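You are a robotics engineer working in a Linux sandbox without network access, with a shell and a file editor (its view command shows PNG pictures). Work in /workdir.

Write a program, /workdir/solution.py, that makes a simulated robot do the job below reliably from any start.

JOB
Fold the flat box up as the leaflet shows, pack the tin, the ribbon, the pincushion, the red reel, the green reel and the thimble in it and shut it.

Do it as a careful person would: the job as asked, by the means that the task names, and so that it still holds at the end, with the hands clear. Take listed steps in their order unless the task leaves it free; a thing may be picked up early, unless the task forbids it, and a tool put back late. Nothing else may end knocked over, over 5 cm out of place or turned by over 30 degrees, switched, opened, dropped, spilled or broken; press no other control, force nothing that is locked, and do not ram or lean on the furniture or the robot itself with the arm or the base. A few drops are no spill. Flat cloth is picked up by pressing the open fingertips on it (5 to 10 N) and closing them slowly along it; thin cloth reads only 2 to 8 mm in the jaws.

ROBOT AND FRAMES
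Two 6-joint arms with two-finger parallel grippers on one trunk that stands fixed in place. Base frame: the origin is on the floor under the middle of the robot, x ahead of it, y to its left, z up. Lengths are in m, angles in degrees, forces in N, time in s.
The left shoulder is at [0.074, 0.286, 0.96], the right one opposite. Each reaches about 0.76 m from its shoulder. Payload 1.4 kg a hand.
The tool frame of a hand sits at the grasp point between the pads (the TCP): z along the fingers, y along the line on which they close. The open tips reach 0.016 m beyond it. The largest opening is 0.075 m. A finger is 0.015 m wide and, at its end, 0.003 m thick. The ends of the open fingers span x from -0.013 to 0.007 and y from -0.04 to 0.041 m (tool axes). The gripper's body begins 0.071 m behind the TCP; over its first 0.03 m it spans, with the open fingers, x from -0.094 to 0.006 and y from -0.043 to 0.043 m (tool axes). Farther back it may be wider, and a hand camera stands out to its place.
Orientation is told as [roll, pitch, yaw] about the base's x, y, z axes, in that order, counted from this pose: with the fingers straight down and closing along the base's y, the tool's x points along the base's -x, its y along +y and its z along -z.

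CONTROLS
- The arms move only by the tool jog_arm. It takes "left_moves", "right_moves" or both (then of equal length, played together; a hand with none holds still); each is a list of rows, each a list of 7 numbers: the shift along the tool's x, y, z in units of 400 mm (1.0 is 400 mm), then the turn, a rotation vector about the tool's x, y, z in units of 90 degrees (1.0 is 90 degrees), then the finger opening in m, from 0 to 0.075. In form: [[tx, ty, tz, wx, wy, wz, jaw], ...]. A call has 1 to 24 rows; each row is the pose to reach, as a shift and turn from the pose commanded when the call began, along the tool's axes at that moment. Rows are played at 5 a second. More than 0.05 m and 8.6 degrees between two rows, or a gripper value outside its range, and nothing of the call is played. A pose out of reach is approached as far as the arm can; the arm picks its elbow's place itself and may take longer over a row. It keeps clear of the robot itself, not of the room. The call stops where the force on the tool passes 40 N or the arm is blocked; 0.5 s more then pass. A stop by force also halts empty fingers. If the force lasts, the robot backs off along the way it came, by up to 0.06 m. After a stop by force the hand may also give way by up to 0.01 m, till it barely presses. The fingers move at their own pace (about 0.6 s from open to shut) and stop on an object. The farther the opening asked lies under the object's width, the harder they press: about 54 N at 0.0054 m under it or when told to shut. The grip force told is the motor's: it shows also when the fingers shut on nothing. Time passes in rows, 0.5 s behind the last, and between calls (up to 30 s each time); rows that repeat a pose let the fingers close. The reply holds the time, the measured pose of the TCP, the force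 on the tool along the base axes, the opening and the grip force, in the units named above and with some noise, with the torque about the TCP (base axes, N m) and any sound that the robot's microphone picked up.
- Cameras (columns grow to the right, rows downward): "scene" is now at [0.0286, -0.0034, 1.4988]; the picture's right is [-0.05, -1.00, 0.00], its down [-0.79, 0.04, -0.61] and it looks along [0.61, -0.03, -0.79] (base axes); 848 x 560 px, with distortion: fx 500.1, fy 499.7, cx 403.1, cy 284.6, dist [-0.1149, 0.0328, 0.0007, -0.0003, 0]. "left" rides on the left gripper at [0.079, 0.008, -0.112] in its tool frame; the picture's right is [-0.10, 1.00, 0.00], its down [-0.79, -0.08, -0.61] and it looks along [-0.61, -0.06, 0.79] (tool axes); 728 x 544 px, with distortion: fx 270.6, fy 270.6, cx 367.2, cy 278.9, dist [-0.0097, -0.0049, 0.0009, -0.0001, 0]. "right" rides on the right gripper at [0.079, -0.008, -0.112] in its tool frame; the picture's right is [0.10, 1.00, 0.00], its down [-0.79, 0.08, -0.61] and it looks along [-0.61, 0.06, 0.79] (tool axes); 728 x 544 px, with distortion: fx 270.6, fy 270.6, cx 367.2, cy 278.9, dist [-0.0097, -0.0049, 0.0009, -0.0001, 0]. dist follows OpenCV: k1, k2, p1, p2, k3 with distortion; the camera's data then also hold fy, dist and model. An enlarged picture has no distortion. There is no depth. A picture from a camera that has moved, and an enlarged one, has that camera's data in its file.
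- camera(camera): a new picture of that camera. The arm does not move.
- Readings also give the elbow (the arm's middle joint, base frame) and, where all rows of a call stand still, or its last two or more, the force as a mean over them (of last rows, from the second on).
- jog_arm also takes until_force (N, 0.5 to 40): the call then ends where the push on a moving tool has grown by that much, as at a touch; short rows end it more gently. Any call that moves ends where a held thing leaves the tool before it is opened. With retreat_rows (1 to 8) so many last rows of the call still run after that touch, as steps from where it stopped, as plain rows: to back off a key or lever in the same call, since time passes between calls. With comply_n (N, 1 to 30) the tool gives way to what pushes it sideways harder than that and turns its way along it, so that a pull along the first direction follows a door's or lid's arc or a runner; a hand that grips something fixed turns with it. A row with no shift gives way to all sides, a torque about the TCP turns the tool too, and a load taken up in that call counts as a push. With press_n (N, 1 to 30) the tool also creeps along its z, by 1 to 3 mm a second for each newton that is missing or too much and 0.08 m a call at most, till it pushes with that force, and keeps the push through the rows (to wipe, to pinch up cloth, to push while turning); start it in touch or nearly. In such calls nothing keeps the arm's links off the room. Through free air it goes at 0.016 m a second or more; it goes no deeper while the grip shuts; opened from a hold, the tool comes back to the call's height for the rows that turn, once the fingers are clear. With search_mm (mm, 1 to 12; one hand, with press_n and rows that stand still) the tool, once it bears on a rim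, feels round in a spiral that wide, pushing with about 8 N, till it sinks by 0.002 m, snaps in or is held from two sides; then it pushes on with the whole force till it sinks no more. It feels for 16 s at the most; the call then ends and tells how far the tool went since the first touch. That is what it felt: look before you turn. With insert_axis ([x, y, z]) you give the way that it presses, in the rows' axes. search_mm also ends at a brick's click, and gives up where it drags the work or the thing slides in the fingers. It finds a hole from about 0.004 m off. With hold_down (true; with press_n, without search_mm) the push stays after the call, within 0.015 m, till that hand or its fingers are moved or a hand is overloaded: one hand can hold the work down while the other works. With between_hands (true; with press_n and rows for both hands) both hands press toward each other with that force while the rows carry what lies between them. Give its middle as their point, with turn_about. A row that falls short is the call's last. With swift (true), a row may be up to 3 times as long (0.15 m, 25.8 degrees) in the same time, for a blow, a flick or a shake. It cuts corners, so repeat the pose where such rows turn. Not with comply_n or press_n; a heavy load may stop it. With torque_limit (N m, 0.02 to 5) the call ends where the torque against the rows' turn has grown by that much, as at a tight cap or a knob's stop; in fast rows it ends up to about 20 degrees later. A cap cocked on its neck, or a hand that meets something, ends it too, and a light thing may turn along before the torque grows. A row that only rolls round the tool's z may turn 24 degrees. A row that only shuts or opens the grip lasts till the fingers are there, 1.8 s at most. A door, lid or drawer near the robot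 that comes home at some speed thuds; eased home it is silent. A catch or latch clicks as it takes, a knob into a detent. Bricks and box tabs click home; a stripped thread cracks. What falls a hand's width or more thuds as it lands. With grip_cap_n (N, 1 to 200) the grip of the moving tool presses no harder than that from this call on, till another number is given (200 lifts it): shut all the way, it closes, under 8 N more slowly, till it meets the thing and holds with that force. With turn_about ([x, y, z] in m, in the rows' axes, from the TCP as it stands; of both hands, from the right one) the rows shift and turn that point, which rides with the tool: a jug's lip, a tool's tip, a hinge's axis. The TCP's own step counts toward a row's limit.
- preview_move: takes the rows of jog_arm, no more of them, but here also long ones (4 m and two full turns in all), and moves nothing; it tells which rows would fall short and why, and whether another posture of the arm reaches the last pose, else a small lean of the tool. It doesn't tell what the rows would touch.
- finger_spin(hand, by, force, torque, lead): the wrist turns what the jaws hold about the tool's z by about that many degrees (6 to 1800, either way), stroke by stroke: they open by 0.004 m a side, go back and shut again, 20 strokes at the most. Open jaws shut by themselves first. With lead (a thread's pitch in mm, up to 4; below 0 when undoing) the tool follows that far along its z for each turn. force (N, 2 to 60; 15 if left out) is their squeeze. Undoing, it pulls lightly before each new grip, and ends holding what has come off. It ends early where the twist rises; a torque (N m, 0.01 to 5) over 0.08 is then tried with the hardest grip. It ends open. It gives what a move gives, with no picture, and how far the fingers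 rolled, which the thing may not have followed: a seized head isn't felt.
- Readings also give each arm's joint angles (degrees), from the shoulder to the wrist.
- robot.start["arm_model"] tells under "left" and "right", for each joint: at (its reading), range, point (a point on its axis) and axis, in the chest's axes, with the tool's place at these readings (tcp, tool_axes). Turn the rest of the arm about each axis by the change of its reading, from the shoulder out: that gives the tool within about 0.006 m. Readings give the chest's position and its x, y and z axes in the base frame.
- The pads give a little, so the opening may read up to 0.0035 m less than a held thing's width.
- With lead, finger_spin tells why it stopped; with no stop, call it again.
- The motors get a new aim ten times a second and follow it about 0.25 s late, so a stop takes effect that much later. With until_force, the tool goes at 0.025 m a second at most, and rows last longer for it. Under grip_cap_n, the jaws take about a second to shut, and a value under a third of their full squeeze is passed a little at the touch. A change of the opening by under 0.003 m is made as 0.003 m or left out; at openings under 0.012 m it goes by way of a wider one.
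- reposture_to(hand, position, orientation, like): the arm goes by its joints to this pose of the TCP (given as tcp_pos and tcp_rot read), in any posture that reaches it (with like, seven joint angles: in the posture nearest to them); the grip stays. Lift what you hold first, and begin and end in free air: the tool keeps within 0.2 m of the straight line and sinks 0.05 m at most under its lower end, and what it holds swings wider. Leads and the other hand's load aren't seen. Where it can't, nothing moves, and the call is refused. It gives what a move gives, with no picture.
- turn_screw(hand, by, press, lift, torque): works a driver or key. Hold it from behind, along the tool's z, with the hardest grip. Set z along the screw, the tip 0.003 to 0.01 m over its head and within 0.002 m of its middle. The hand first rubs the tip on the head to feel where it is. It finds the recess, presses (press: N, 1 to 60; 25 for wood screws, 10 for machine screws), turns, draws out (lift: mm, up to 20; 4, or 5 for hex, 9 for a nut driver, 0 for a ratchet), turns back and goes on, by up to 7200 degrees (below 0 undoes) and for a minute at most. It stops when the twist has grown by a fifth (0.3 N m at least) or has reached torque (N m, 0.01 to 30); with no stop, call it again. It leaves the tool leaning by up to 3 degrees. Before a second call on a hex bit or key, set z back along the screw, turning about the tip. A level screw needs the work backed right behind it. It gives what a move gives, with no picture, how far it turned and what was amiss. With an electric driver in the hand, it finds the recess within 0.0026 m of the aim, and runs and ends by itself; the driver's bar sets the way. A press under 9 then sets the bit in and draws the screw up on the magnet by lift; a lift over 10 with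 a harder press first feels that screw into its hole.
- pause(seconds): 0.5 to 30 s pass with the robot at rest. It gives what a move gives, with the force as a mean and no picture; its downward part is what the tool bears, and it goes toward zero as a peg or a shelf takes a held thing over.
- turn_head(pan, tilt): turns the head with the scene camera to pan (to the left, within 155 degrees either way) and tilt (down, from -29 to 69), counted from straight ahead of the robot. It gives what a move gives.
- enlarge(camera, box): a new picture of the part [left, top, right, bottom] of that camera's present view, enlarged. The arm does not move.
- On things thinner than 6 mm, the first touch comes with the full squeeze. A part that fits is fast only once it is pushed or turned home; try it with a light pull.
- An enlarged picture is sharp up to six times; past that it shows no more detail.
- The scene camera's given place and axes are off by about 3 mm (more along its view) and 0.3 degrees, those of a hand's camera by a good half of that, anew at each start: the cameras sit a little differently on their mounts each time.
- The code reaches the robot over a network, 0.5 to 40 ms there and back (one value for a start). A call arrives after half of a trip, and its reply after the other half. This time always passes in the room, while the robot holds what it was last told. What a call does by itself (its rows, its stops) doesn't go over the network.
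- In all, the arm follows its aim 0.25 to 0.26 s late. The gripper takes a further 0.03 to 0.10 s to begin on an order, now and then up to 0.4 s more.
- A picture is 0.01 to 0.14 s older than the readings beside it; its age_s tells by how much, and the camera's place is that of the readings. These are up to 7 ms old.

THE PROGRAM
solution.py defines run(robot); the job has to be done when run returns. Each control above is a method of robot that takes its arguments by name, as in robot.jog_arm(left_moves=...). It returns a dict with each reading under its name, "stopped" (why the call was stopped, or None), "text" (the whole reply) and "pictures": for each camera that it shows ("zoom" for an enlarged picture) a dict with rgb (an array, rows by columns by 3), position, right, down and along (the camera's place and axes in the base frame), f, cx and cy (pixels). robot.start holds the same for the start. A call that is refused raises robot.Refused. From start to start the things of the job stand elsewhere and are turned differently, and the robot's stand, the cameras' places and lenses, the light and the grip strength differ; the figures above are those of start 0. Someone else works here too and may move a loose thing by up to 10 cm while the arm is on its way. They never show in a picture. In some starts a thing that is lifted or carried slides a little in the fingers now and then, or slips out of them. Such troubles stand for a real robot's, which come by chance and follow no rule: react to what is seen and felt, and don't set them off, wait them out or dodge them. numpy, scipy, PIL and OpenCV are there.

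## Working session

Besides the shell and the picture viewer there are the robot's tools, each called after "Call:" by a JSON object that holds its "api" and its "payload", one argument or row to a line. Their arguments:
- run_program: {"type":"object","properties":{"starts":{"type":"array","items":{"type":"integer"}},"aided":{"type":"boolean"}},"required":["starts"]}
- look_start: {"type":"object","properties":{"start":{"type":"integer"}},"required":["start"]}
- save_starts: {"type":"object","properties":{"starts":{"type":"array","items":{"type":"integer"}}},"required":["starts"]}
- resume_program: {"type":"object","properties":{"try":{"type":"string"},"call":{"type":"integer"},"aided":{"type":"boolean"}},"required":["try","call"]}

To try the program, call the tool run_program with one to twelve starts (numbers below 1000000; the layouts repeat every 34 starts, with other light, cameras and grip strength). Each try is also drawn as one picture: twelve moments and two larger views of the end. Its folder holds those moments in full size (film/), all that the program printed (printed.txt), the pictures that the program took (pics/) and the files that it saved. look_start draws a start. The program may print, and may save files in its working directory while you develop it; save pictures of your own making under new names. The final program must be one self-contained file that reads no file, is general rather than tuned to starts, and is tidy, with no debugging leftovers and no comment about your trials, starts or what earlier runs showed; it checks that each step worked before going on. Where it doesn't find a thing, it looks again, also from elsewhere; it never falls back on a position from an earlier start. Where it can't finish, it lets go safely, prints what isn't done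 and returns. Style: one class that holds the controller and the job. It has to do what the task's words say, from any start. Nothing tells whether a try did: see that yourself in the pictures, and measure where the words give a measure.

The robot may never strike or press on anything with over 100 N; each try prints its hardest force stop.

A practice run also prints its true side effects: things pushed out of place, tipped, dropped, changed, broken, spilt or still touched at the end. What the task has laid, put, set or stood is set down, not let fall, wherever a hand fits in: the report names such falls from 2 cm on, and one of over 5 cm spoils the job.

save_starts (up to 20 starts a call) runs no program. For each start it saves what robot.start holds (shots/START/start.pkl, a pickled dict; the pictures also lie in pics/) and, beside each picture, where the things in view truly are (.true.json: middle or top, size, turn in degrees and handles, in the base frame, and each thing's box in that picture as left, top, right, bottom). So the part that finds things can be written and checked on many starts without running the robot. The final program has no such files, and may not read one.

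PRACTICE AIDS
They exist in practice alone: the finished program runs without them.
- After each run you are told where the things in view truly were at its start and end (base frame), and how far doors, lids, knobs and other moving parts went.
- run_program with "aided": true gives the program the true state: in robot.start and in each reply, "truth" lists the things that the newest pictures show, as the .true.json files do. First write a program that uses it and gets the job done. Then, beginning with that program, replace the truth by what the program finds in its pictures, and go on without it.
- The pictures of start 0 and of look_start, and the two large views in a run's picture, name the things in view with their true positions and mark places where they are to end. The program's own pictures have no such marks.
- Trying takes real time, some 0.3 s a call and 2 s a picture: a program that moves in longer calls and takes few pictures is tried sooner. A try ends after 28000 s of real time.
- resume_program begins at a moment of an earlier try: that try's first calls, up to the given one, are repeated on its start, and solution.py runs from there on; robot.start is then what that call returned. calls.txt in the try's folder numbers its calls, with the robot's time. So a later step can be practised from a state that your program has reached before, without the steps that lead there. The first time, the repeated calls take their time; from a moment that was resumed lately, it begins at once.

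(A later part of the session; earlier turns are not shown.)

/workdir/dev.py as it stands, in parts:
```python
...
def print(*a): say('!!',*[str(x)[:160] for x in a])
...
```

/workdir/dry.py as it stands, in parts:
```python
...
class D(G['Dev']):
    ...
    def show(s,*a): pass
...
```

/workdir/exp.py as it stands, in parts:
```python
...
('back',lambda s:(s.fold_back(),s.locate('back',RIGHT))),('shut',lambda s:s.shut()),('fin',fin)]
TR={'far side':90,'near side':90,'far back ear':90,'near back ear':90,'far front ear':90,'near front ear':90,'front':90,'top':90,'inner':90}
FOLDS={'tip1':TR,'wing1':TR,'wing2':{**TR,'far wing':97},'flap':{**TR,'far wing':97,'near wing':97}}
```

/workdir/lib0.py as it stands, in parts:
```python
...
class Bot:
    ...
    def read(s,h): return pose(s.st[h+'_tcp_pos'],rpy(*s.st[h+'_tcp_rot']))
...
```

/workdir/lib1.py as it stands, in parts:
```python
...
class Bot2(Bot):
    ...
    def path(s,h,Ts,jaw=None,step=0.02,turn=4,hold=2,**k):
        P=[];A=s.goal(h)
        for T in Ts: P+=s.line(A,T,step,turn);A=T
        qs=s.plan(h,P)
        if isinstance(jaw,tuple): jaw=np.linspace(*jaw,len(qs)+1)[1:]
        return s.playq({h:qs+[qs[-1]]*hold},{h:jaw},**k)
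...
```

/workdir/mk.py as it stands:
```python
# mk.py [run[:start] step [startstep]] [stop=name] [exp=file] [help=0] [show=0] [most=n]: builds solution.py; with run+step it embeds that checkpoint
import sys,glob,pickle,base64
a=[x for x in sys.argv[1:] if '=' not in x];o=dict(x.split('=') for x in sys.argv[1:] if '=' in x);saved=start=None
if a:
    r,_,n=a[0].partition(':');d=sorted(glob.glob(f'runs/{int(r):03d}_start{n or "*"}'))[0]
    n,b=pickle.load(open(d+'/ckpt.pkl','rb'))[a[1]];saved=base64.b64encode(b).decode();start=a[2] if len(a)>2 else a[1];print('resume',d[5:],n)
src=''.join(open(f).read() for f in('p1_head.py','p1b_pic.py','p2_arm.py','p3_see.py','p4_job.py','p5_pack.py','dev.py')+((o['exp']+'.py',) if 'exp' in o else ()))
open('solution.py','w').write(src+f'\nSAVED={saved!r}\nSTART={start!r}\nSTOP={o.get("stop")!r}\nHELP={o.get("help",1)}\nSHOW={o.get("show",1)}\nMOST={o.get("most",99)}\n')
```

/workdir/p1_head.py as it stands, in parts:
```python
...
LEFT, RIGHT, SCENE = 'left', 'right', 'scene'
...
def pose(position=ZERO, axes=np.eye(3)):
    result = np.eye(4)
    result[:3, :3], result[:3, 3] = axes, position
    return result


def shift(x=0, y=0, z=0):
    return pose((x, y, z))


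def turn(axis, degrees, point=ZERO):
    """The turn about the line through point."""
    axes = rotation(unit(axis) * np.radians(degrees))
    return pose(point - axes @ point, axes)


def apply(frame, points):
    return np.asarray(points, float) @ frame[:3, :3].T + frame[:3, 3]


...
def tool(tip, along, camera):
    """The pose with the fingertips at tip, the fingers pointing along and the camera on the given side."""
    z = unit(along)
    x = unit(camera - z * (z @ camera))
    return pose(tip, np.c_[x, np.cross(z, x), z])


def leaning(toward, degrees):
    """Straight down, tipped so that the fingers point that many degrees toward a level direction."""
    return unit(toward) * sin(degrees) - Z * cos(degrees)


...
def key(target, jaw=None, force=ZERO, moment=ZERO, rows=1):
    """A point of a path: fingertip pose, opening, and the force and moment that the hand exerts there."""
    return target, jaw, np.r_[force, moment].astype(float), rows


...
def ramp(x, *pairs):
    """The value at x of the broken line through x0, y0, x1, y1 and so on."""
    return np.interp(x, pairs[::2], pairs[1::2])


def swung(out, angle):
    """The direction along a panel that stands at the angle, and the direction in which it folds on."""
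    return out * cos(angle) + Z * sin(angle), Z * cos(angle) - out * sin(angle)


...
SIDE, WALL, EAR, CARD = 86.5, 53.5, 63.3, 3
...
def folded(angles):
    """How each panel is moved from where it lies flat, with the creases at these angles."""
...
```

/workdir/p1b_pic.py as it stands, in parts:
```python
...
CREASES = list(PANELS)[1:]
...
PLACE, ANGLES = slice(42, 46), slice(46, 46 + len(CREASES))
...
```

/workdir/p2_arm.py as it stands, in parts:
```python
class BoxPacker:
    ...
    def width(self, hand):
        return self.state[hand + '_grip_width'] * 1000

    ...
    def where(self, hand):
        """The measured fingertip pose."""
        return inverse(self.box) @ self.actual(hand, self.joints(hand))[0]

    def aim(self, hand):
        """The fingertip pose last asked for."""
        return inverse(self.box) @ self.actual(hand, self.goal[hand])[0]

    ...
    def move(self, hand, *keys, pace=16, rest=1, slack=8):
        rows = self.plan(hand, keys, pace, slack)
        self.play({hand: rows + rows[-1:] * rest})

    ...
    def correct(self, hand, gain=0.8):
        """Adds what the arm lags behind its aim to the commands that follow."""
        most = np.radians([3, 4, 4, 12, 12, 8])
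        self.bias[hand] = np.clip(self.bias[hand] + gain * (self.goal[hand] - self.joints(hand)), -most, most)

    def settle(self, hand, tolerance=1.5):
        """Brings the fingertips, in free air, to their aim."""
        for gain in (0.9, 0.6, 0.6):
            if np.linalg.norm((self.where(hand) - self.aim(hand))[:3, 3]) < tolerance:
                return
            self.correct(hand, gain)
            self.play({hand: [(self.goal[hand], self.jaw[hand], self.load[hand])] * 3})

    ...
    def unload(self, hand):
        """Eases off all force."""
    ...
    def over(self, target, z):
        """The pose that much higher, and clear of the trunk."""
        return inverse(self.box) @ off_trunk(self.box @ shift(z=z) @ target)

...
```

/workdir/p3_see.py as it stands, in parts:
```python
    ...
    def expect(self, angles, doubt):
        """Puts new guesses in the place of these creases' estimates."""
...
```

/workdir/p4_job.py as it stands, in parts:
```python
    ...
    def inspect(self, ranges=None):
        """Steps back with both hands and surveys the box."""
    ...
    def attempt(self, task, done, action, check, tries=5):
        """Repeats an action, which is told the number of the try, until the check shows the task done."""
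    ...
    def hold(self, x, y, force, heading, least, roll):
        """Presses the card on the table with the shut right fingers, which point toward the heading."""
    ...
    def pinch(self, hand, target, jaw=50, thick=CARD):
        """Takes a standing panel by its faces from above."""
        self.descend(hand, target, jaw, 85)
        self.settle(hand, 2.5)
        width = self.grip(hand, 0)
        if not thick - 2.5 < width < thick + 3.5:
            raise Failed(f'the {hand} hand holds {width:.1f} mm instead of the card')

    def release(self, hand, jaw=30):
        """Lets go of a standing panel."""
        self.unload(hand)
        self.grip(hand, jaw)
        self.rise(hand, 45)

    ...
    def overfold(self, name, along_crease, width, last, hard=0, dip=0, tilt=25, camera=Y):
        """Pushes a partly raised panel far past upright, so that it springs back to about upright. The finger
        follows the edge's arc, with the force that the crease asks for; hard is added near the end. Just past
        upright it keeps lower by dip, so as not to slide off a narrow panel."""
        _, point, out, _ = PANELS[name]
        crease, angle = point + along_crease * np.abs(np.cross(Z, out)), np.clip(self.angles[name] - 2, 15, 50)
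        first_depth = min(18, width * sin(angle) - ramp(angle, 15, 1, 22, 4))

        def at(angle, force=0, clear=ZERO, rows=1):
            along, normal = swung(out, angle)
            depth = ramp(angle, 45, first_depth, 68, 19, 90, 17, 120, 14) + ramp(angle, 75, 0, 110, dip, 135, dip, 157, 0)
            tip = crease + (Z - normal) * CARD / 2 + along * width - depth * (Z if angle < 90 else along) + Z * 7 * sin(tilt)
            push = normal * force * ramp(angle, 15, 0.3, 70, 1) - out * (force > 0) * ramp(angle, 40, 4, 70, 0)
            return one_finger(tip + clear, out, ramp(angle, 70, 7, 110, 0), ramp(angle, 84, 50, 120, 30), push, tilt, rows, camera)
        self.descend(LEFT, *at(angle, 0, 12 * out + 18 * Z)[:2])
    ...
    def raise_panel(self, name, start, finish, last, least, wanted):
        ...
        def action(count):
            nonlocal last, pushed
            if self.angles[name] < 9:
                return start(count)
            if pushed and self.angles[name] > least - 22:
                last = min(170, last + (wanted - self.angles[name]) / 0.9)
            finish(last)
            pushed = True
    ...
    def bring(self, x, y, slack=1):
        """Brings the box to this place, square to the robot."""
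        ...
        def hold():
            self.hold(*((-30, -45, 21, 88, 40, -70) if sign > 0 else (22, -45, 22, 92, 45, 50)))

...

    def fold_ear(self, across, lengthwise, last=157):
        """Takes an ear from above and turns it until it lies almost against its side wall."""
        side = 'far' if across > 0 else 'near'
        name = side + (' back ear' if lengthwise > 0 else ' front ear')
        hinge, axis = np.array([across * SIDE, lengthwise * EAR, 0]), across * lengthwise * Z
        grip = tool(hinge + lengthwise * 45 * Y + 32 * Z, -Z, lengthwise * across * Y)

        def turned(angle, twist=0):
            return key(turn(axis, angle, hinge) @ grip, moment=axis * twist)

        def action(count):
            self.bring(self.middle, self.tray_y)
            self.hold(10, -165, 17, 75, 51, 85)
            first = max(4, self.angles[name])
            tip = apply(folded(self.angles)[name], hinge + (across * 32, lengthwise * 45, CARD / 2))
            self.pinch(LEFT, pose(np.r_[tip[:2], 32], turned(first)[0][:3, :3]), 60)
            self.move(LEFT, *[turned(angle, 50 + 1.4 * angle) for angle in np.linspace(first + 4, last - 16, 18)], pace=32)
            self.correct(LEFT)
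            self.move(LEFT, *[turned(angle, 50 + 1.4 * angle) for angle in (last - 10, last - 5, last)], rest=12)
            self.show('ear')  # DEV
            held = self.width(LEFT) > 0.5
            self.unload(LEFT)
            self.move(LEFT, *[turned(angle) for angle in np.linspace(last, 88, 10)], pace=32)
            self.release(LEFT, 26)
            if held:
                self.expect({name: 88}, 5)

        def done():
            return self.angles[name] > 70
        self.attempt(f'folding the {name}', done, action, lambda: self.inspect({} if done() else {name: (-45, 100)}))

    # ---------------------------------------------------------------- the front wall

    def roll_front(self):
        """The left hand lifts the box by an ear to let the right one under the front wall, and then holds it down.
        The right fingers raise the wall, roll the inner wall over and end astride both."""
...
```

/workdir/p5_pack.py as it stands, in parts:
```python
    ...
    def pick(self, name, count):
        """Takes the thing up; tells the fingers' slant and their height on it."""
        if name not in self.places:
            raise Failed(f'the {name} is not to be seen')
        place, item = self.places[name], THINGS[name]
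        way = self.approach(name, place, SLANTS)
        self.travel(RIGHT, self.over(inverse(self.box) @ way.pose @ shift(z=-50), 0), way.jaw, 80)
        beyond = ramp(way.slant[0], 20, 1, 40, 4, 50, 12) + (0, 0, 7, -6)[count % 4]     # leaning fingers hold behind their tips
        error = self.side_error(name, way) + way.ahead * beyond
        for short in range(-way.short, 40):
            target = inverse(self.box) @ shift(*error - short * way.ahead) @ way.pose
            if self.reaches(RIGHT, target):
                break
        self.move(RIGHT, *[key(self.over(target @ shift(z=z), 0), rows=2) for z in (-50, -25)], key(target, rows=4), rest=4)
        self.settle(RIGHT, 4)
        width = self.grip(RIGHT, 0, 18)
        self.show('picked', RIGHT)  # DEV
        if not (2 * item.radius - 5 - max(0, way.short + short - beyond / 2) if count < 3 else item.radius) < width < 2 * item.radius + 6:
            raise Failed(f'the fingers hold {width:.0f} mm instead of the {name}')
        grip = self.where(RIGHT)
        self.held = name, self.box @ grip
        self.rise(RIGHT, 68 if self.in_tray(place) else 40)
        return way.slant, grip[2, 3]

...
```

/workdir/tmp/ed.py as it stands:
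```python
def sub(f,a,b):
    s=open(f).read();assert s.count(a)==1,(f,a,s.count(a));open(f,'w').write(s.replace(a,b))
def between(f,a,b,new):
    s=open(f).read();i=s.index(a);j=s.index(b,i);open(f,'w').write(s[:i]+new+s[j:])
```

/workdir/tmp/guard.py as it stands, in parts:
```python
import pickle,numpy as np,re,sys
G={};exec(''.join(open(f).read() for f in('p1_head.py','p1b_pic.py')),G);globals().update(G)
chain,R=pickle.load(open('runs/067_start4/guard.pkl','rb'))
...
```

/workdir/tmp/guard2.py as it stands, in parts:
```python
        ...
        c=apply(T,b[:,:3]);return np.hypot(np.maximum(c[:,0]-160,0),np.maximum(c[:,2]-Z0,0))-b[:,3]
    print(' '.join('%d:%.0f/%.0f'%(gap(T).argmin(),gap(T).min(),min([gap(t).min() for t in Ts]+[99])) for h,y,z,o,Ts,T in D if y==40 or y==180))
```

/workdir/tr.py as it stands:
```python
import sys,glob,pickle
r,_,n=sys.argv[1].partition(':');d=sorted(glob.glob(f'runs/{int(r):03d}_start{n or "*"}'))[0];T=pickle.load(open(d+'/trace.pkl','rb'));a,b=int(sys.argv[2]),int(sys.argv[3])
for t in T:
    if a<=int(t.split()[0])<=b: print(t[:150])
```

```bash
cd /workdir && cat > tmp/ears.py <<'E'
import pickle,glob,sys,zlib
import numpy as np
for d in sorted(glob.glob('runs/0[67]*_start*')):
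    try:
        ck=pickle.load(open(d+'/ckpt.pkl','rb'));log=pickle.load(open(d+'/log.pkl','rb'))
    except Exception: continue
    if 'back' not in ck: continue
    n=ck['back'][0];T={}
    for e in log:
        if e['count']<=n+3:
            for t in e['truth'] or []:
                if 'now' in t: T[t['name'].replace('flat box ','')]=t['now']
    T2={}
    m=ck.get('pack',(1e9,))[0]
    for e in log:
        if e['count']<=m:
            for t in e['truth'] or []:
                if 'now' in t: T2[t['name'].replace('flat box ','')]=t['now']
    f=lambda T:' '.join('%s=%.0f'%(k[:1]+k.split()[1][0]+k.split()[-1][0] if ' ' in k else k,T.get(k,np.nan)) for k in('left side','right side','left back ear','right back ear','back wall','lid'))
    print(d[5:],f(T),'|',f(T2))
E
python3 tmp/ears.py; grep -n -A22 '^# back' runs/073_start83/dev.txt | cut -c1-200
```

```text
061_start19 lss=89 rss=89 lbe=90 rbe=89 bww=-0 lid=0 | lss=89 rss=89 lbe=90 rbe=90 bww=90 lid=0
062_start19 lss=89 rss=89 lbe=90 rbe=89 bww=-0 lid=0 | lss=89 rss=89 lbe=90 rbe=89 bww=90 lid=0
063_start19 lss=89 rss=89 lbe=90 rbe=89 bww=-0 lid=0 | lss=89 rss=89 lbe=90 rbe=89 bww=90 lid=1
064_start34 lss=89 rss=89 lbe=90 rbe=86 bww=-0 lid=0 | lss=89 rss=89 lbe=90 rbe=90 bww=90 lid=1
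066_start14 lss=90 rss=89 lbe=90 rbe=85 bww=-0 lid=0 | lss=90 rss=89 lbe=90 rbe=85 bww=90 lid=1
066_start3 lss=89 rss=89 lbe=89 rbe=85 bww=-0 lid=0 | lss=89 rss=89 lbe=90 rbe=85 bww=90 lid=0
066_start34 lss=89 rss=89 lbe=90 rbe=87 bww=-0 lid=0 | lss=89 rss=89 lbe=90 rbe=90 bww=90 lid=0
069_start69 lss=89 rss=89 lbe=90 rbe=88 bww=-0 lid=0 | lss=89 rss=89 lbe=90 rbe=90 bww=90 lid=1
069_start72 lss=89 rss=89 lbe=90 rbe=86 bww=-0 lid=0 | lss=89 rss=89 lbe=90 rbe=86 bww=90 lid=1
070_start70 lss=89 rss=89 lbe=90 rbe=87 bww=-0 lid=0 | lss=89 rss=89 lbe=90 rbe=87 bww=90 lid=1
070_start74 lss=89 rss=89 lbe=90 rbe=87 bww=-0 lid=0 | lss=89 rss=89 lbe=90 rbe=90 bww=90 lid=1
070_start75 lss=89 rss=89 lbe=90 rbe=88 bww=-0 lid=0 | lss=89 rss=89 lbe=90 rbe=90 bww=90 lid=0
070_start76 lss=89 rss=89 lbe=90 rbe=86 bww=-0 lid=0 | lss=89 rss=89 lbe=90 rbe=86 bww=90 lid=0
070_start83 lss=89 rss=89 lbe=90 rbe=81 bww=-0 lid=0 | lss=89 rss=89 lbe=90 rbe=81 bww=31 lid=69
073_start83 lss=89 rss=89 lbe=90 rbe=81 bww=-0 lid=0 | lss=89 rss=89 lbe=145 rbe=81 bww=34 lid=59
39:# back 1114 t1069
40- > folding the back wall 0 1114
41-  1119 g r [ 1.1 -0.1 -0. ] off(-2,0,2 y0.0)
42-   1142 slid r(-15,-64,16.8) e(-5,-1,-5) w8.5 f(1,0,15) lid=64 top=87 box(-1,1,3 y0 t2)
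43-   1146 back r(-16,-74,16.7) e(-6,-11,-5) w8.9 f(-1,-1,15) lid=103 bac=34 nbe=145 top=87 box(-3,-11,1 y0 t0)
44-  1163 S (400,102,0.9) off(-3,-1,1 y0.1) top=81/86 bac=51/nan lid=0/59?? fla=67/61 fw=105/100 nw=116/102?? c [15, 0, 0]
45-# pack 1163 t1134
```

```bash
cd /workdir && for d in runs/069_start* runs/070_start*; do echo $d; sed -n '/^# ears/,/^# front/p' $d/dev.txt | grep -E ' ear l| S ' | cut -c1-150; done | head -70
```

```text
runs/069_start69
   367 ear l(-72,22,32.8) e(-3,-0,1) w2.0 f(3,-1,-2) nbe=158 box(-3,0,4 y0 t0)
  388 S (374,234,4.4) off(-1,0,2 y-0.4) c [0, 0, 0]
  418 S (392,228,0.2) off(-2,2,2 y-0.2) c [0, 0, 0]
   453 ear l(68,24,33.4) e(-1,2,1) w2.2 f(-4,2,2) fbe=153 box(-0,-0,2 y-0 t1)
  472 S (393,230,-0.2) off(-1,0,2 y0.2) c [0, 0, 0]
   507 ear l(-72,-21,32.4) e(-3,1,0) w2.0 f(3,-2,-2) nfe=155 box(-8,0,2 y1 t0)
  528 S (387,230,1.4) off(-2,1,2 y-0.4) c [0, 0, 0]
   559 ear l(68,-24,32.9) e(-1,-2,1) w2.2 f(-5,1,-1) fro=-4 ffe=150 box(5,2,4 y-1 t1)
  580 S (393,231,-0.3) off(-1,0,2 y0.3) c [0, 0, 0]
runs/069_start72
   383 ear l(-74,21,32.5) e(-5,-1,0) w2.1 f(2,-1,-4) fro=-5 nbe=158 box(-5,1,4 y1 t1)
  404 S (390,234,-0.3) off(-1,0,2 y0.3) c [0, 0, 0]
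   435 ear l(60,27,33.7) e(-9,5,2) w2.4 f(-5,2,0) fbe=149 box(-6,1,3 y2 t1)
  454 S (386,235,1.7) off(-1,0,2 y0.3) c [0, 0, 0]
   485 ear l(-72,-22,32.7) e(-3,-0,1) w1.9 f(2,-2,-4) nfe=155 box(-8,0,4 y2 t0)
  506 S (379,235,3.5) off(-1,0,2 y-0.5) c [0, 0, 0]
   533 ear l(69,-24,32.9) e(0,-3,1) w2.2 f(-4,0,0) fro=-4 ffe=150 box(6,2,3 y-2 t1)
  554 S (387,236,1.1) off(-1,0,2 y-0.1) c [0, 0, 0]
runs/069_start73
   391 ear l(-70,18,31.8) e(-1,-4,-0) w2.0 f(2,-2,-4) nbe=158 fro=-4 box(-3,2,4 y-0 t1)
  412 S (390,234,-3.4) off(-1,1,2 y-0.6) c [0, 0, 0]
   443 ear l(57,27,33.7) e(-12,5,2) w2.4 f(-4,2,0) fbe=147 box(-7,0,4 y2 t2)
  462 S (385,235,-0.9) off(-1,1,2 y-0.1) c [0, 0, 0]
   497 ear l(-72,-20,32.0) e(-3,2,0) w2.0 f(2,-1,-3) nfe=155 box(-8,1,3 y2 t0)
  518 S (377,235,0.9) off(-1,1,2 y0.1) c [0, 0, 0]
   547 ear l(71,-26,32.4) e(2,-4,0) w2.4 f(-2,-2,1) fs=91 ffe=149 box(8,2,2 y-3 t1)
  568 S (386,236,-2.0) off(-1,1,2 y0.0) c [0, 0, 0]
runs/069_start83
   351 ear l(-70,19,31.9) e(-1,-3,-0) w2.1 f(3,-2,-4) nbe=158 fro=-6 box(-4,-0,5 y-0 t1)
  372 S (387,223,2.5) off(-3,-0,2 y-0.5) c [0, 0, 0]
   407 ear l(68,24,34.6) e(-1,2,3) w2.2 f(0,3,2) fbe=152 fs=90 box(0,0,2 y-0 t1)
  428 S (389,225,2.1) off(-2,1,2 y-0.1) c [0, 0, 0]
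   463 ear l(-74,-20,32.3) e(-5,2,0) w1.9 f(1,-2,-2) nfe=155 box(-12,-0,4 y2 t0)
  484 S (380,225,3.9) off(-3,-0,2 y0.1) c [0, 0, 0]
   515 ear l(70,-24,32.3) e(1,-2,0) w2.2 f(-2,0,-1) ffe=151 box(5,1,2 y-1 t0)
  536 S (388,226,1.9) off(-3,-0,2 y0.1) c [0, 0, 0]
runs/070_start70
  380 S (393,232,0.2) off(-1,1,2 y-0.2) c [0, 0, 0]
   413 ear l(-72,20,33.1) e(-3,-2,1) w2.0 f(2,-2,-3) nbe=158 fro=-4 box(-3,1,4 y1 t1)
  434 S (390,232,0.9) off(-1,2,2 y0.1) c [0, 0, 0]
   469 ear l(64,23,32.6) e(-5,2,1) w2.3 f(-5,1,2) fbe=152 box(-3,0,3 y0 t1)
  490 S (388,232,1.6) off(-1,2,2 y-0.6) c [0, 0, 0]
   523 ear l(-73,-22,33.1) e(-4,-0,1) w2.0 f(2,-3,-3) ns=91 nfe=156 box(-7,-0,4 y1 t0)
  544 S (382,232,3.2) off(-1,1,2 y-0.2) c [0, 0, 0]
   573 ear l(70,-28,30.9) e(1,-6,-1) w2.3 f(-1,-2,-1) ffe=147 box(8,2,2 y-3 t1)
  594 S (393,233,-0.1) off(-2,1,2 y0.1) c [0, 0, 0]
runs/070_start73
   371 ear l(-76,18,32.8) e(-8,-3,1) w2.0 f(1,-2,-2) nbe=159 box(-7,1,2 y2 t1)
  392 S (389,239,-0.0) off(-0,1,2 y0.0) c [0, 0, 0]
   423 ear l(66,23,34.2) e(-3,2,2) w2.4 f(-4,0,1) fbe=153 fs=90 box(0,0,2 y0 t1)
  444 S (391,240,0.0) off(-1,1,2 y-0.0) c [0, 0, 0]
   475 ear l(-72,-22,32.9) e(-3,0,1) w2.0 f(1,-2,-2) nfe=156 box(-6,1,2 y1 t0)
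  496 S (385,240,1.4) off(-1,1,2 y-0.4) c [0, 0, 0]
   525 ear l(71,-27,32.0) e(2,-5,0) w2.4 f(-4,-1,0) fs=90 ffe=148 box(10,2,3 y-3 t1)
  546 S (395,241,-2.0) off(-0,0,2 y0.0) c [0, 0, 0]
runs/070_start74
   321 ear l(-72,20,33.6) e(-4,-1,2) w2.0 f(3,-2,-4) nbe=158 fro=-4 box(-3,1,4 y-0 t1)
  342 S (400,236,1.8) off(-1,1,2 y-0.8) c [0, 0, 0]
   369 ear l(64,25,32.5) e(-5,3,0) w2.2 f(-5,2,2) fbe=152 box(-3,-0,3 y0 t1)
  390 S (399,237,2.3) off(-1,0,2 y-0.3) c [0, 0, 0]
   421 ear l(-70,-20,34.5) e(-1,2,2) w2.0 f(2,-0,-0) nfe=156 box(-4,-0,2 y1 t1)
  442 S (396,237,3.1) off(-1,0,2 y-0.1) c [0, 0, 0]
   469 ear l(69,-25,31.4) e(-0,-3,-1) w2.2 f(-4,-0,-0) ffe=150 box(5,2,3 y-3 t1)
  490 S (403,237,0.7) off(-1,1,2 y-0.7) c [0, 0, 0]
runs/070_start75
  445 S (390,228,0.1) off(-1,1,2 y-0.1) c [0, 0, 0]
   480 ear l(-74,21,33.0) e(-5,-1,1) w2.1 f(3,-0,-4) nbe=158 box(-5,1,4 y1 t0)
  501 S (385,230,1.5) off(-1,0,2 y-0.5) c [0, 0, 0]
   526 ear l(68,23,32.8) e(-1,1,1) w2.3 f(-1,1,2) fbe=153 fs=90 box(2,0,2 y-2 t0)
```

```bash
cd /workdir && sed -n '/^# ears/,/^# front/p' runs/070_start83/dev.txt | cut -c1-150; cat > tmp/ears2.py <<'E'
import pickle,glob,sys,zlib
import numpy as np
sys.path.insert(0,'.')
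src=''.join(open(f).read() for f in('p1_head.py','p1b_pic.py'));exec(src)
i=ANGLES.start+CREASES.index('far back ear');j=ANGLES.start+CREASES.index('near back ear')
for d in sorted(glob.glob('runs/069_start*')+glob.glob('runs/070_start*')):
    ck=pickle.load(open(d+'/ckpt.pkl','rb'));log=pickle.load(open(d+'/log.pkl','rb'))
    out=[]
    for k,e in enumerate(log[:-1]):
        if 'survey' in e and ck['ears'][0]<e['count']<ck.get('back',(1e9,))[0]+2:
            T={t['name'].replace('flat box ',''):t['now'] for x in log[k-2:k+1] for t in x['truth'] or [] if 'now' in t}
            if T.get('right back ear',0)>20: out.append('%.0f/%.0f'%(log[k+1]['belief'][i],T['right back ear']))
    print(d[5:],*out[:3],'..',*out[-6:])
E
python3 tmp/ears2.py
```

```text
# ears 318 t317
 > folding the near back ear 0 318
  323 g r [ 2.3 -0.3  0. ] off(-2,1,2 y-0.1)
  340 g l [-0.7 -2.   0.1] off(-2,-1,2 y-0.0)
   353 ear l(-73,20,32.3) e(-4,-2,0) w2.1 f(2,-1,-4) nbe=158 fro=-4 box(-6,0,3 y1 t1)
  374 S (393,230,-0.0) off(-3,0,2 y0.0) c [0, 0, 0]
 > folding the far back ear 0 374
  379 g r [1.2 0.1 0. ] off(-2,1,2 y0.1)
  390 g l [-1.5 -1.3 -0. ] off(-3,-1,2 y0.1)
   399 ear l(44,29,34.3) e(-25,7,2) w2.7 f(-8,4,3) fbe=142 box(-18,-8,3 y7 t2)
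  420 S (337,162,31.4) off(-1,1,2 y-0.4) c [0, 0, 0]
 > folding the near front ear 0 420
 > placing the box 0 420
  425 g l [-0.4  1.4 -0.1] off(-1,2,2 y0.2)
  450 S (396,224,-0.4) off(-4,1,2 y0.4) c [0, 0, 0]
  455 g r [ 1.6 -0.5  0. ] off(-2,0,2 y0.4)
  468 g l [ 0.7 -0.8  0.1] off(-2,-0,2 y0.4)
   483 ear l(-73,-22,33.0) e(-4,-0,1) w2.1 f(2,-3,-2) nfe=155 box(-10,-0,5 y1 t0)
  504 S (387,225,1.5) off(-3,-0,2 y-0.5) c [0, 0, 0]
 > folding the far front ear 0 504
  509 g r [ 0.8 -0.  -0. ] off(-2,-0,2 y-0.5)
  522 g l [-0.7  1.4 -0. ] off(-3,1,2 y-0.2)
   535 ear l(69,-24,33.7) e(0,-2,2) w2.2 f(-3,-0,1) ffe=152 box(2,1,3 y-1 t0)
  556 S (392,225,0.3) off(-3,1,2 y-0.3) c [0, 0, 0]
# front 556 t552
069_start69 ..
069_start72 ..
069_start73 ..
069_start83 ..
070_start70 ..
070_start73 ..
070_start74 ..
070_start75 ..
070_start76 ..
070_start83 ..
```

```bash
cd /workdir && sed -n '/^# nw/,/^# flap/p' runs/073_start83/dev.txt | cut -c1-170; for s in 70 74 75 76; do echo $s; sed -n '/^# fw/,/^# flap/p' runs/070_start$s/dev.txt | grep -E 'upright|over|[fn]w=' | cut -c1-150; done
```

```text
# nw 786 t760
 > folding the near wing 0 786
  791 g l [ 0.6 -1.7  0. ] off(-1,-1,2 y0.1)
  802 g r [ 0.3  0.4 -0. ] off(-1,-1,2 y-0.1)
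   813 tipped r(-35,-65,92.2) e(2,-2,0) w8.5 f(2,3,-1) nw=46 box(-30,-1,64 y-0 t46)
  832 S (388,100,0.5) off(-3,0,2 y0.5) nw=24/23 c [0, 0, 0]
 > folding the near wing 1 832
 > placing the box 0 832
  837 g r [ 1.  -0.6  0. ] off(-2,-0,2 y0.4)
  854 S (399,100,0.7) off(-3,2,2 y0.3) c [0, 0, 0]
  859 g r [ 1.2 -3.1 -0.1] off(-3,-1,2 y0.0)
  872 g l [-1.6  0.5 -0. ] off(-1,1,2 y0.5)
   881 upright l(-62,200,35.7) e(-3,-0,5) w44.5 f(-7,-1,2) nw=90 box(-1,1,2 y1 t0)
   895 over l(-17,203,21.5) e(21,3,3) w30.1 f(-1,0,1) nw=88 box(-1,1,2 y1 t0)
  910 S (399,102,1.1) off(-3,0,2 y-0.1) nw=69/68 c [0, 0, 0]
 > folding the near wing 2 910
  915 g r [ 0.1 -1.7 -0. ] off(-3,-1,2 y-0.2)
  930 g l [-0.7  0.8 -0. ] off(-2,0,2 y0.2)
   939 upright l(-37,200,39.1) e(22,0,8) w44.2 f(-5,-1,3) nw=135 box(-2,0,2 y0 t0)
   953 over l(-30,201,15.9) e(6,1,4) w31.3 f(-4,1,8) nw=172 box(-2,0,2 y0 t0)
  968 S (399,102,1.1) off(-3,1,2 y-0.1) nw=104/103 c [0, 0, 0]
# flap 968 t932
70
   737 tipped r(16,-64,103.0) e(-0,-1,2) w8.6 f(-7,-6,-3) fw=37 box(20,1,58 y-1 t38)
  758 S (384,104,0.5) off(-1,2,2 y-0.5) fw=17/nan c [0, 0, 0]
   787 upright l(61,200,38.7) e(2,-0,4) w44.5 f(7,2,0) fw=88 box(-1,2,2 y-0 t0)
   801 over l(37,200,16.0) e(-2,0,-2) w30.0 f(1,-1,3) fw=166 box(-1,2,2 y-0 t0)
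  814 S (384,104,0.5) off(-2,2,2 y-0.5) fw=99/nan c [0, 0, 0]
   863 tipped r(-34,-67,91.4) e(2,-4,-1) w8.6 f(2,4,-1) nw=46 box(-30,-2,65 y-0 t47)
  882 S (394,101,1.0) off(-1,2,2 y0.0) nw=24/23 c [0, 0, 0]
   907 upright l(-62,202,35.9) e(-3,2,1) w44.1 f(-7,-1,-0) nw=90 box(-1,1,2 y0 t0)
   921 over l(-30,203,17.2) e(8,3,-1) w31.6 f(-4,0,4) nw=169 box(-2,1,2 y0 t0)
  936 S (394,102,0.9) off(-2,1,2 y0.1) nw=100/100 c [0, 0, 0]
74
   631 tipped r(18,-65,102.3) e(1,-2,1) w8.8 f(-7,-6,-2) fw=35 box(22,-1,56 y0 t38)
  652 S (385,105,0.9) off(-2,1,2 y0.1) fw=17/nan c [0, 0, 0]
   679 upright l(63,200,37.5) e(4,-0,3) w44.5 f(6,1,0) fw=84 box(-1,1,2 y0 t0)
   693 over l(36,200,14.6) e(-3,0,-4) w31.2 f(-1,-1,2) fw=168 box(-1,1,2 y0 t0)
  706 S (385,105,0.9) off(-2,1,2 y0.1) fw=100/nan c [0, 0, 0]
   757 tipped r(-35,-66,91.9) e(1,-3,-0) w8.5 f(2,3,-2) nw=46 box(-28,-3,64 y0 t47)
  776 S (393,102,1.7) off(-1,0,2 y-0.7) nw=24/23 c [0, 0, 0]
   803 upright l(-61,200,34.9) e(-2,0,0) w44.5 f(-8,-1,-1) nw=90 box(-1,-0,2 y-1 t0)
   817 over l(-28,203,19.2) e(11,3,1) w31.5 f(-4,-1,1) nw=166 box(-1,-0,2 y-1 t0)
  832 S (394,103,1.5) off(-2,1,2 y-0.5) top=82/87 nw=98/98 c [0, 0, 0]
75
   901 tipped r(19,-64,102.8) e(2,-1,1) w8.7 f(-7,-6,-1) fw=38 box(21,0,58 y-0 t38)
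  922 S (388,105,0.3) off(-2,0,2 y-0.3) fw=18/nan c [0, 0, 0]
   951 upright l(61,201,35.8) e(2,1,1) w43.9 f(7,0,0) fw=87 box(-0,1,2 y-0 t0)
   965 over l(39,201,15.0) e(1,1,-3) w30.8 f(2,-1,4) fw=168 box(-0,1,2 y-0 t0)
  978 S (387,105,0.3) off(-1,0,2 y-0.3) fw=99/nan c [0, 0, 0]
   1031 tipped r(-36,-63,90.7) e(0,0,-1) w8.7 f(3,4,-2) nw=46 box(-29,1,64 y-0 t46)
  1050 S (401,100,0.3) off(-1,1,2 y-0.3) nw=24/23 c [0, 0, 0]
   1073 upright l(-62,201,38.2) e(-3,1,4) w43.7 f(-9,-0,-1) nw=91 box(-1,1,2 y-0 t0)
   1087 over l(-26,203,20.5) e(12,3,2) w30.6 f(-2,0,3) nw=167 box(-1,1,2 y-0 t0)
  1102 S (402,101,0.3) off(-2,0,2 y-0.3) nw=98/98 c [0, 0, 0]
76
   644 tipped r(18,-65,103.3) e(1,-2,2) w8.7 f(-6,-5,-4) lid=5 fw=36 box(22,-2,60 y0 t38)
  663 S (385,102,0.6) off(-2,0,2 y-0.6) fw=17/nan c [0, 0, 0]
   690 upright l(60,200,41.3) e(1,0,7) w44.4 f(6,0,0) fw=88 box(-1,1,2 y-0 t0)
   704 over l(34,200,19.7) e(-4,-0,1) w31.2 f(2,-1,3) fw=162 box(-1,1,2 y-0 t0)
  717 S (385,102,0.5) off(-2,0,2 y-0.5) fw=97/nan c [0, 0, 0]
   770 tipped r(-34,-63,96.4) e(2,0,4) w8.7 f(2,3,0) nw=46 box(-29,1,64 y0 t47)
  791 S (390,106,1.7) off(-2,1,2 y0.3) nw=24/23 c [0, 0, 0]
   842 upright l(-62,202,36.7) e(-3,2,2) w44.4 f(-7,-1,-1) nw=90 box(-2,-0,2 y-0 t0)
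   856 over l(-25,205,22.7) e(13,5,5) w28.8 f(-2,-0,0) nw=78 box(-2,-0,2 y-0 t0)
  871 S (399,103,0.4) off(-2,1,2 y-0.4) nw=60/60 c [0, 0, 0]
   900 upright l(-44,202,40.7) e(15,2,6) w44.1 f(-6,-0,1) nw=121 box(-1,1,2 y-0 t0)
   914 over l(-32,203,22.3) e(7,3,4) w30.3 f(-4,-0,3) nw=161 box(-1,1,2 y-0 t0)
  929 S (400,104,0.3) off(-2,1,2 y-0.3) nw=96/96 c [0, 0, 0]
```

```bash
cd /workdir && python3 tr.py 70:75 1069 1087 | cut -c1-140; python3 tr.py 70:75 947 965 | cut -c1-140; python3 tr.py 73:83 877 895 | cut -c1-140
```

```text
1070 j l(-113,199,27.1) e(-1,-1,-1) w49.8 f(-1,0,-2) q[ -9  8 149  21  65 -103]
1072 j l(-62,201,38.2) e(-3,1,4) w43.7 f(-9,-0,-1) q[ -7 18 131 32 66 -99]
1075 j l(-60,201,36.7) e(-5,1,3) w34.4 f(-8,-0,-0) q[ -7 21 127 36 66 -99]
1077 j l(-52,201,33.7) e(-3,1,3) w30.8 f(-9,-0,2) q[ -7 22 126 35 66 -99]
1079 j l(-44,201,27.8) e(-1,1,3) w30.6 f(-7,-2,2) q[ -7 24 125 34 66 -99]
1081 j l(-40,202,20.5) e(-1,2,2) w30.6 f(-6,-0,3) q[ -7 26 124 33 66 -99]
1083 j l(-29,203,20.2) e(9,3,2) w30.6 f(-6,-1,4) q[ -7 27 124 31 66 -99]
1085 j l(-27,203,20.5) e(12,3,2) w30.6 f(-4,1,3) q[ -7 27 124 31 66 -99]
1086 p 
948 j l(113,200,24.0) e(-0,-0,-2) w49.8 f(-6,-1,1) q[ -5 57 68 65 66 -97]
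950 j l(61,201,35.8) e(2,1,1) w43.9 f(7,0,0) q[ -6 41 95 50 66 -98]
953 j l(61,200,34.5) e(7,0,1) w34.6 f(8,1,1) q[ -6 38 100 45 66 -99]
955 j l(58,200,32.9) e(9,0,3) w30.8 f(8,0,4) q[ -6 37 102 43 66 -99]
957 j l(44,200,24.2) e(1,0,-1) w30.8 f(6,0,1) q[ -6 37 105 42 66 -99]
959 j l(39,200,15.3) e(1,0,-3) w30.8 f(2,-0,4) q[ -6 38 106 40 66 -99]
961 j l(39,201,15.1) e(1,1,-3) w30.8 f(2,-1,5) q[ -6 38 106 40 66 -99]
963 j l(39,201,15.1) e(1,1,-3) w30.8 f(2,-1,4) q[ -6 38 106 40 66 -99]
964 p 
878 j l(-113,200,27.8) e(-1,0,-0) w49.9 f(-1,0,-3) q[ -11  8 150  20  64 -100]
880 j l(-62,200,35.7) e(-3,-0,5) w44.5 f(-7,-1,2) q[ -9 18 133 31 65 -96]
883 j l(-57,200,33.4) e(0,-0,6) w35.1 f(-8,-0,4) q[ -8 21 129 34 65 -96]
885 j l(-52,200,29.8) e(1,0,5) w30.4 f(-7,-1,3) q[ -8 22 128 33 65 -96]
887 j l(-48,200,25.5) e(-1,0,3) w30.4 f(-8,-1,2) q[ -8 24 127 33 65 -96]
889 j l(-41,201,20.1) e(-3,1,2) w30.3 f(-7,-0,4) q[ -8 26 125 33 66 -96]
891 j l(-12,204,21.3) e(27,4,3) w30.1 f(-4,-1,1) q[ -8 26 124 28 66 -96]
893 j l(-17,204,21.4) e(21,4,3) w30.1 f(-2,-0,0) q[ -8 26 124 29 66 -96]
894 p 
```

```bash
cd /workdir && ls -t bak | head; grep -l 'def fold_back' bak/* ; for f in $(grep -l 'def fold_back' bak/* | tail -1); do sed -n '/def fold_back/,/def tuck_lid/p' $f; done; ls runs/070_start70/; cat tmp/ed.py
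```

```text
p4_job.py
p2_arm.py
r67
dev.py
p5_pack.py
p3_see.py
p1b_pic.py
p1_head.py
bak/p4_job.py
    def fold_back(self):
        """The right hand tips the tray to let the left one under the lid, and then holds it down."""
        def action(count):
            self.bring(self.middle, self.lid_y)
            grip = slanted((-10, -63, 22), 0, 15)
            self.pinch(RIGHT, grip, 44, 9.8)
            self.travel(LEFT, nudge(300, 22, 47)[0], 0)
            self.settle(LEFT, 3)
            self.move(RIGHT, key(turn(X, 12, -68 * Y) @ grip, rows=5))
            self.move(LEFT, nudge(218, 24, 47), nudge(212, 50, 47))
            self.move(RIGHT, key(grip, rows=4), key(grip, force=-12 * Z, moment=-250 * X, rows=3))
            arc = []
            for angle in range(22, 93, 5):
                along, normal = swung(Y, angle)
                tip = BACK * Y + along * ramp(angle, 16, 153, 45, 150, 72, 100, 90, 46) - normal * 4
                arc.append(nudge(tip[1], tip[2], 47, normal * ramp(angle, 20, 1, 72, 2.5, 90, 6)))
            self.move(LEFT, *arc)
            self.call('pause', seconds=15)
            self.show('back', RIGHT)  # DEV
            self.move(LEFT, nudge(100, 60, 47), nudge(140, 80, 47), nudge(215, 80, 47), nudge(290, 110, 47))
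            self.release(RIGHT, 40)
            self.expect({'back': 50}, 10)
        self.attempt('folding the back wall', lambda: self.angles['back'] > 27, action,
                     lambda: self.inspect({'back': (0, 80)}), 4)

    def tuck_lid(self, tuck):
calls.txt
ckpt.pkl
dev.txt
film
film.png
log.pkl
pics
printed.txt
solution.py
trace.pkl
def sub(f,a,b):
    s=open(f).read();assert s.count(a)==1,(f,a,s.count(a));open(f,'w').write(s.replace(a,b))
def between(f,a,b,new):
    s=open(f).read();i=s.index(a);j=s.index(b,i);open(f,'w').write(s[:i]+new+s[j:])grep: bak/r67: Is a directory
grep: bak/r67: Is a directory
```

```bash
cd /workdir && cp p*.py dev.py bak/r67/ 2>/dev/null; mkdir -p bak/r73 && cp p*.py dev.py bak/r73/ && cat > tmp/e1.py <<'E'
import sys;sys.path.insert(0,'tmp')
from ed import *
f='p4_job.py'
old=open('bak/p4_job.py').read();i=old.index('    def fold_back');j=old.index('    def tuck_lid')
between(f,'    def fold_back','    def tuck_lid',old[i:j])
between(f,'    def fold_ear','    # ---------------------------------------------------------------- the front wall','''    def fold_ear(self, across, lengthwise, last=157):
        """Takes an ear from above and turns it until it lies almost against its side wall. An ear that is
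        left standing out would jam the wall that rises behind it."""
        side = 'far' if across > 0 else 'near'
        name = side + (' back ear' if lengthwise > 0 else ' front ear')
        hinge, axis = np.array([across * SIDE, lengthwise * EAR, 0]), across * lengthwise * Z
        reach, lean = (49, 12) if across > 0 else (45, 0)     # keeps the fingers' broad part off the side wall
        grip = tool(hinge + lengthwise * reach * Y + 32 * Z, leaning(-lengthwise * Y, lean), lengthwise * across * Y)

        def turned(angle, twist=0):
            return key(turn(axis, angle, hinge) @ grip, moment=axis * twist)

        def action(count):
            nonlocal folded_in
            self.bring(self.middle, self.tray_y)
            self.hold(10, -165, 17, 75, 51, 85)
            first = max(4, self.angles[name])
            tip = apply(folded(self.angles)[name], hinge + (across * 32, lengthwise * reach, CARD / 2))
            self.pinch(LEFT, pose(np.r_[tip[:2], 32], turned(first)[0][:3, :3]), 60)
            self.move(LEFT, *[turned(angle, 50 + 1.4 * angle) for angle in np.linspace(first + 4, last - 16, 18)], pace=32)
            self.correct(LEFT)
            self.move(LEFT, *[turned(angle, 50 + 1.4 * angle) for angle in (last - 10, last - 5, last)], rest=12)
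            self.show('ear')  # DEV
            held, lag = self.width(LEFT) > 0.5, np.linalg.norm((self.aim(LEFT) - self.where(LEFT))[:2, 3])
            self.unload(LEFT)
            self.move(LEFT, *[turned(angle) for angle in np.linspace(last, 88, 10)], pace=32)
            self.release(LEFT, 26)
            if held:
                folded_in = lag < 13 + 6 * count
                self.expect({name: 88 if folded_in else 80}, 5)
        folded_in = False
        self.attempt(f'folding the {name}', lambda: folded_in, action,
                     lambda: self.inspect({} if self.angles[name] > 70 else {name: (-45, 100)}))

''')
sub(f,'''            depth = ramp(angle, 45, first_depth, 68, 19, 90, 17, 120, 14) + ramp(angle, 75, 0, 110, dip, 135, dip, 157, 0)
''','''            depth = ramp(angle, 45, first_depth, 68, 19, 90, 17, 120, 14) + dip * ramp(angle, 75, 0, 110, 1, 135, 1, 157, 0.4)
''')
sub(f,'''            push = normal * force * ramp(angle, 15, 0.3, 70, 1) - out * (force > 0) * ramp(angle, 40, 4, 70, 0)
''','''            push = swung(out, angle + ramp(angle, 120, 0, 157, 3 * dip))[1] * force * ramp(angle, 15, 0.3, 70, 1)
            push -= out * (force > 0) * ramp(angle, 40, 4, 70, 0)
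''')
sub(f,'''Just past
        upright it keeps lower by dip, so as not to slide off a narrow panel."""''','''Past
        upright it keeps lower by dip and pushes more steeply, so as not to slide off a narrow panel."""''')
sub(f,'last = min(170, last + (wanted - self.angles[name]) / 0.9)','last = min(168, last + min(7, (wanted - self.angles[name]) / 0.9))')
f='p5_pack.py'
sub(f,'''        self.move(RIGHT, *[key(self.over(target @ shift(z=z), 0), rows=2) for z in (-50, -25)], key(target, rows=4), rest=4)
        self.settle(RIGHT, 4)
''','''        self.move(RIGHT, *[key(self.over(target @ shift(z=z), 0), rows=2) for z in (-50, -25)],
                  key(shift(z=7) @ target, rows=4), rest=4)
        self.settle(RIGHT, 4)
        self.move(RIGHT, key(target, rows=3), rest=2)
''')
E
python3 tmp/e1.py && python3 mk.py help=0 most=6 && time python3 dry.py 15 -q | tail -15
```

```text
  room   !! leaf -2@42r:pick<succeeds
  ears   !! hands -8@390:descend<pinch
  front  !! cplate -3@464r28[174 132 783]:latch_front<succeeds
  pack   !! leaf -54@828r:pick<stow
  shut   !! card -33@1026l:together<both
end done rib1 | 0 troubles, 1056 calls 42 s
real	0m41.940s
user	0m41.551s
sys	0m0.660s
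```

```bash
cd /workdir && cat dry.py | head -120
```

```text
# kinematic mock: dry.py [start] [far=..] [near=..] [-v] [-q] [@call]; reports limits, hand-hand and plate clearances per step (needs a build without checkpoint)
import pickle,sys,json,numpy as np,cv2,copy
G={};exec(open('solution.py').read(),G);globals().update({k:G[k] for k in('pose','rotation','rotation_vector','Rotation','inverse','apply','TIP','DOWN','HANDS','shift','turn','Z','PLACE','ANGLES','CREASES','THINGS','SLABS','SCENE')})
G.update(SAVED=None,START=None,SHOW=0,MOST=2)
ROWS=[int(a[1:]) for a in sys.argv if a[0]=='@'];O=dict(a.split('=') for a in sys.argv if '=' in a);N=([int(a) for a in sys.argv[1:] if a.isdigit()]+[19])[0];G['STOP']=O.get('stop',G['STOP'])
def links(K,h,q):
    c=K.chain[h];T=np.eye(4);P=[];A=[]
    for p,a,d in zip(c['points'],c['axes'],q-c['zero']):
        P.append(apply(T,p));A.append(T[:3,:3]@a);R=rotation(a*d);T=T@pose(p-R@p,R)
    return T@c['tip']@inverse(TIP),P,A
def spheres(K,h,q,jaw):
    T,P,A=links(K,h,q);L=[]
    for s in(-1,1):
        L+=[(-3,s*(jaw/2+2),8,6),(-8,s*(jaw/2+4),-8,10),(-8,s*(jaw/2+7),-30,13),(-32,s*(jaw/2+7),-32,13)]+[(x,s*(jaw/2+12),-58,14) for x in(-8,-30,-52,-74)]
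    L+=[(x,y,-84,16) for x in(-10,-44,-78) for y in(-29,0,29)]+[(-44,0,z,31) for z in(-105,-130,-155)]+[(90,0,-122,18),(55,0,-127,8),(20,0,-127,8)]
    L=np.array(L);C2=[P[4],P[4]-A[4]*40,P[3]]+[P[3]+(P[2]-P[3])*f for f in(.2,.4,.6,.8,1)]
    return np.vstack([apply(T,L[:,:3]),C2]),np.r_[L[:,3],[32,34]+[36]*6]
def ST():
    f=sys._getframe();o=[]
    while f: o.append(f.f_code.co_name);f=f.f_back
    o=o[o.index('play')+1:];return '<'.join([x for x in o if x not in('move','<lambda>','run','<module>','travel','attempt','act','action')][:2])
LIM=dict(cmd=24,cplate=5,hands=20,low=10,leaf=15,item=5,card=6)
class Width(float):
    def __new__(c,v=.003): return float.__new__(c,v)
    __array_ufunc__=None
    def __mul__(s,o): return Width(float(s)*o)
    def __lt__(s,o): return o>20 and sys._getframe(1).f_code.co_name=='pick' or o>40 or 'set_down' not in sys._getframe(1).f_code.co_name
    def __gt__(s,o): return True
class Mock:
    class Refused(Exception):pass
    def __init__(s,n):
        s.start=pickle.load(open(f'shots/{n}/start.pkl','rb'));s.K=G['BoxPacker'](s);s.pics=s.start['pictures']
        s.st=dict(s.start);s.q={h:s.K.joints(h) for h in HANDS};s.jaw={h:75 for h in HANDS};s.m={};s.name=''
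        s.T={t['name']:t for t in json.load(open(f'shots/{n}/pics/000_scene.true.json'))['things']}
    def sense(s,h):
        q=s.dev.goal[h];T=links(s.K,h,q)[0];s.st[h+'_tcp_pos']=(T[:3,3]/1000).tolist();s.st[h+'_tcp_rot']=Rotation.from_matrix(T[:3,:3]@DOWN).as_euler('xyz',degrees=True).tolist();s.st[h+'_joint angles']=np.insert(np.degrees(q),2,0).tolist()
    def note(s,k,v,h=''):
        if round(v)<s.m.get(k,(999,))[0]: s.m[k]=(round(v),s.dev.count+1,h,ST())
    def rows(s,plans):
        d=s.dev;keep={k:copy.deepcopy(getattr(d,k)) for k in('lead','goal','strain','load')}
        card=np.vstack([apply(F,SLABS[n][0][::2]) for n,F in d.panels().items()]);card=card[card[:,2]>748]
        for i in range(max(map(len,plans.values()))):
            for h,p in plans.items(): s.q[h],s.jaw[h],ld=p[min(i,len(p)-1)];d.commands(h,s.q[h],ld)
            C={h:d.goal[h]+d.strain[h]+d.lead[h] if h in d.goal else s.q[h] for h in HANDS}
            (a,r),(b,_),(a1,_),(b1,_)=[spheres(s.K,h,Q[h],s.jaw[h]) for Q in(s.q,C) for h in HANDS]
            gap=lambda a,b:np.linalg.norm(a[:,None]-b,axis=2)-r[:,None]-r
            if d.count+1 in ROWS: print(i+1,[(round(g.min()),np.unravel_index(g.argmin(),g.shape)) for g in(gap(a,b),gap(a1,b1))],[np.degrees(s.q[h]).round() for h in plans])
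            s.note('cmd',gap(a1,b1).min());s.note('hands',gap(a,b).min())
            for h,c,c1 in(('left',a,a1),('right',b,b1)):
                if h not in plans: continue
                g=np.hypot(np.maximum(c1[:,0]-160,0),np.maximum(np.abs(c1[:,2]-818)-32,0))-r-np.r_[[12]*16,[25]*12,0,0,0,[15]*8];s.note('cplate',g.min(),h[0]+str(g.argmin())+str(c1[g.argmin()].round().astype(int)));k=np.r_[4:8,12:len(r)]
                s.note('low',(c[k,2]-r[k]).min()-740,h[0])
                if hasattr(d,'leaflet'): s.note('leaf',(d.leaflet+(c[:,2]-740)*.25-c[:,0]-r)[(c[:,2]<1010)&(c[:,1]>0)&(c[:,1]<450)].min(initial=999),h[0])
                if len(card): s.note('card',(np.linalg.norm(c[16:,None]-card,axis=2)-r[16:,None]).min(),h[0])
                if s.name not in('room','pack'):
                    for n,p in d.places.items(): s.note('item',(np.hypot(np.maximum(np.hypot(*(c-p).T[:2])-THINGS[n].radius,0),np.maximum(c[:,2]-740-THINGS[n].height,0))-r).min(),h[0]+n[:3])
        d.__dict__.update(keep)
    def jog_arm(s,**k):
        s.st['clock']+=9
        for h in HANDS:
            if h+'_moves' in k: s.sense(h);s.st[h+'_grip_width']=s.dev.jaw[h]/1000 or Width()
        return dict(s.st,text='',stopped=None,heard='click' if s.name=='front' and s.dev.load['left'][2]<-15 and s.dev.angles['front']>80 else None)
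    def __getattr__(s,n): return lambda **k:dict(s.st,text='')
M=Mock(N);B=G['BoxPacker']
class D(G['Dev']):
    def __init__(s,r): super().__init__(r);M.dev=s
    def play(s,plans,**k):
        if '-f' not in sys.argv: M.rows(plans)
        B.play(s,plans,**k)
    def mark(s,name):
        bad=['%s %d@%d%s:%s'%(k,*v) for k,v in M.m.items() if v[0]<LIM[k]]
        if M.m and (bad or '-q' not in sys.argv): print('  %-6s'%M.name,*['%s %d'%(k,v[0]) for k,v in M.m.items() if v[0]>=LIM[k] and v[0]<60 and '-q' not in sys.argv],'!!'*bool(bad),*bad)
        M.m={};M.name=s.step=name
    def set(s,n,a): s.expect({n:a},1)
    def look(s,c): return s.view(c,M.pics[c])
    def fit(s,*a): pass
    def glance(s,h): pass
    def conflicts(s,v): return 0
    def search(s,*a): t=M.T['flat box'];s.belief[PLACE]=t['centre'][0]*1000,t['centre'][1]*1000,740,t['yaw'];s.adopt(s.belief)
    def measure_table(s):
        B.measure_table(s);s.leaflet=float(O.get('leaflet',620));s.edge=float(O.get('edge',200));s.room=np.maximum(s.room,60*((s.cells[...,1]>-200)&(s.cells[...,1]<100)&(s.cells[...,0]>s.edge+45)))
    def survey(s,hands,ranges):
        for n in ranges:
            a=s.angles[n]
            if n.endswith(('side','wing','flap')) and 'lid' not in ranges: s.set(n,20 if a<9 else 66 if n=='flap' else 92)
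    def find_things(s):
        s.park('right')
        for n in THINGS: s.places.setdefault(n,np.r_[np.multiply(M.T[n]['centre'][:2],1000),740])
    def spot(s,v,n,c,r): return c+(1,2,0)
    def free_place(s,name,*a): s.next=B.free_place(s,name,*a);G['say']('  move',name,s.places[name].round(),s.next);return s.next
    def shift_thing(s,name,*a): B.shift_thing(s,name,*a);s.places[name]=s.next
    def press_points(s,m): p=B.press_points(s,m);G['say']('  press',p[:,:2].round().tolist());return p
    def assume(s,p): B.assume(s,shift(float(O.get('jx',0)),float(O.get('jy',0)))@p@turn(Z,float(O.get('jr',0))));G['say']('  at',s.belief[PLACE].round())
    def show(s,*a): pass
G['Dev']=D;G['pickle']=type('P',(),dict(dump=staticmethod(lambda *a:None)));G['open']=lambda *a:open('/dev/null','w')
G['run'](M)
for o in dict.fromkeys(G['OUT']):
    if '-v' in sys.argv and 'heard' not in o or o.startswith('!!'): print(o)
```

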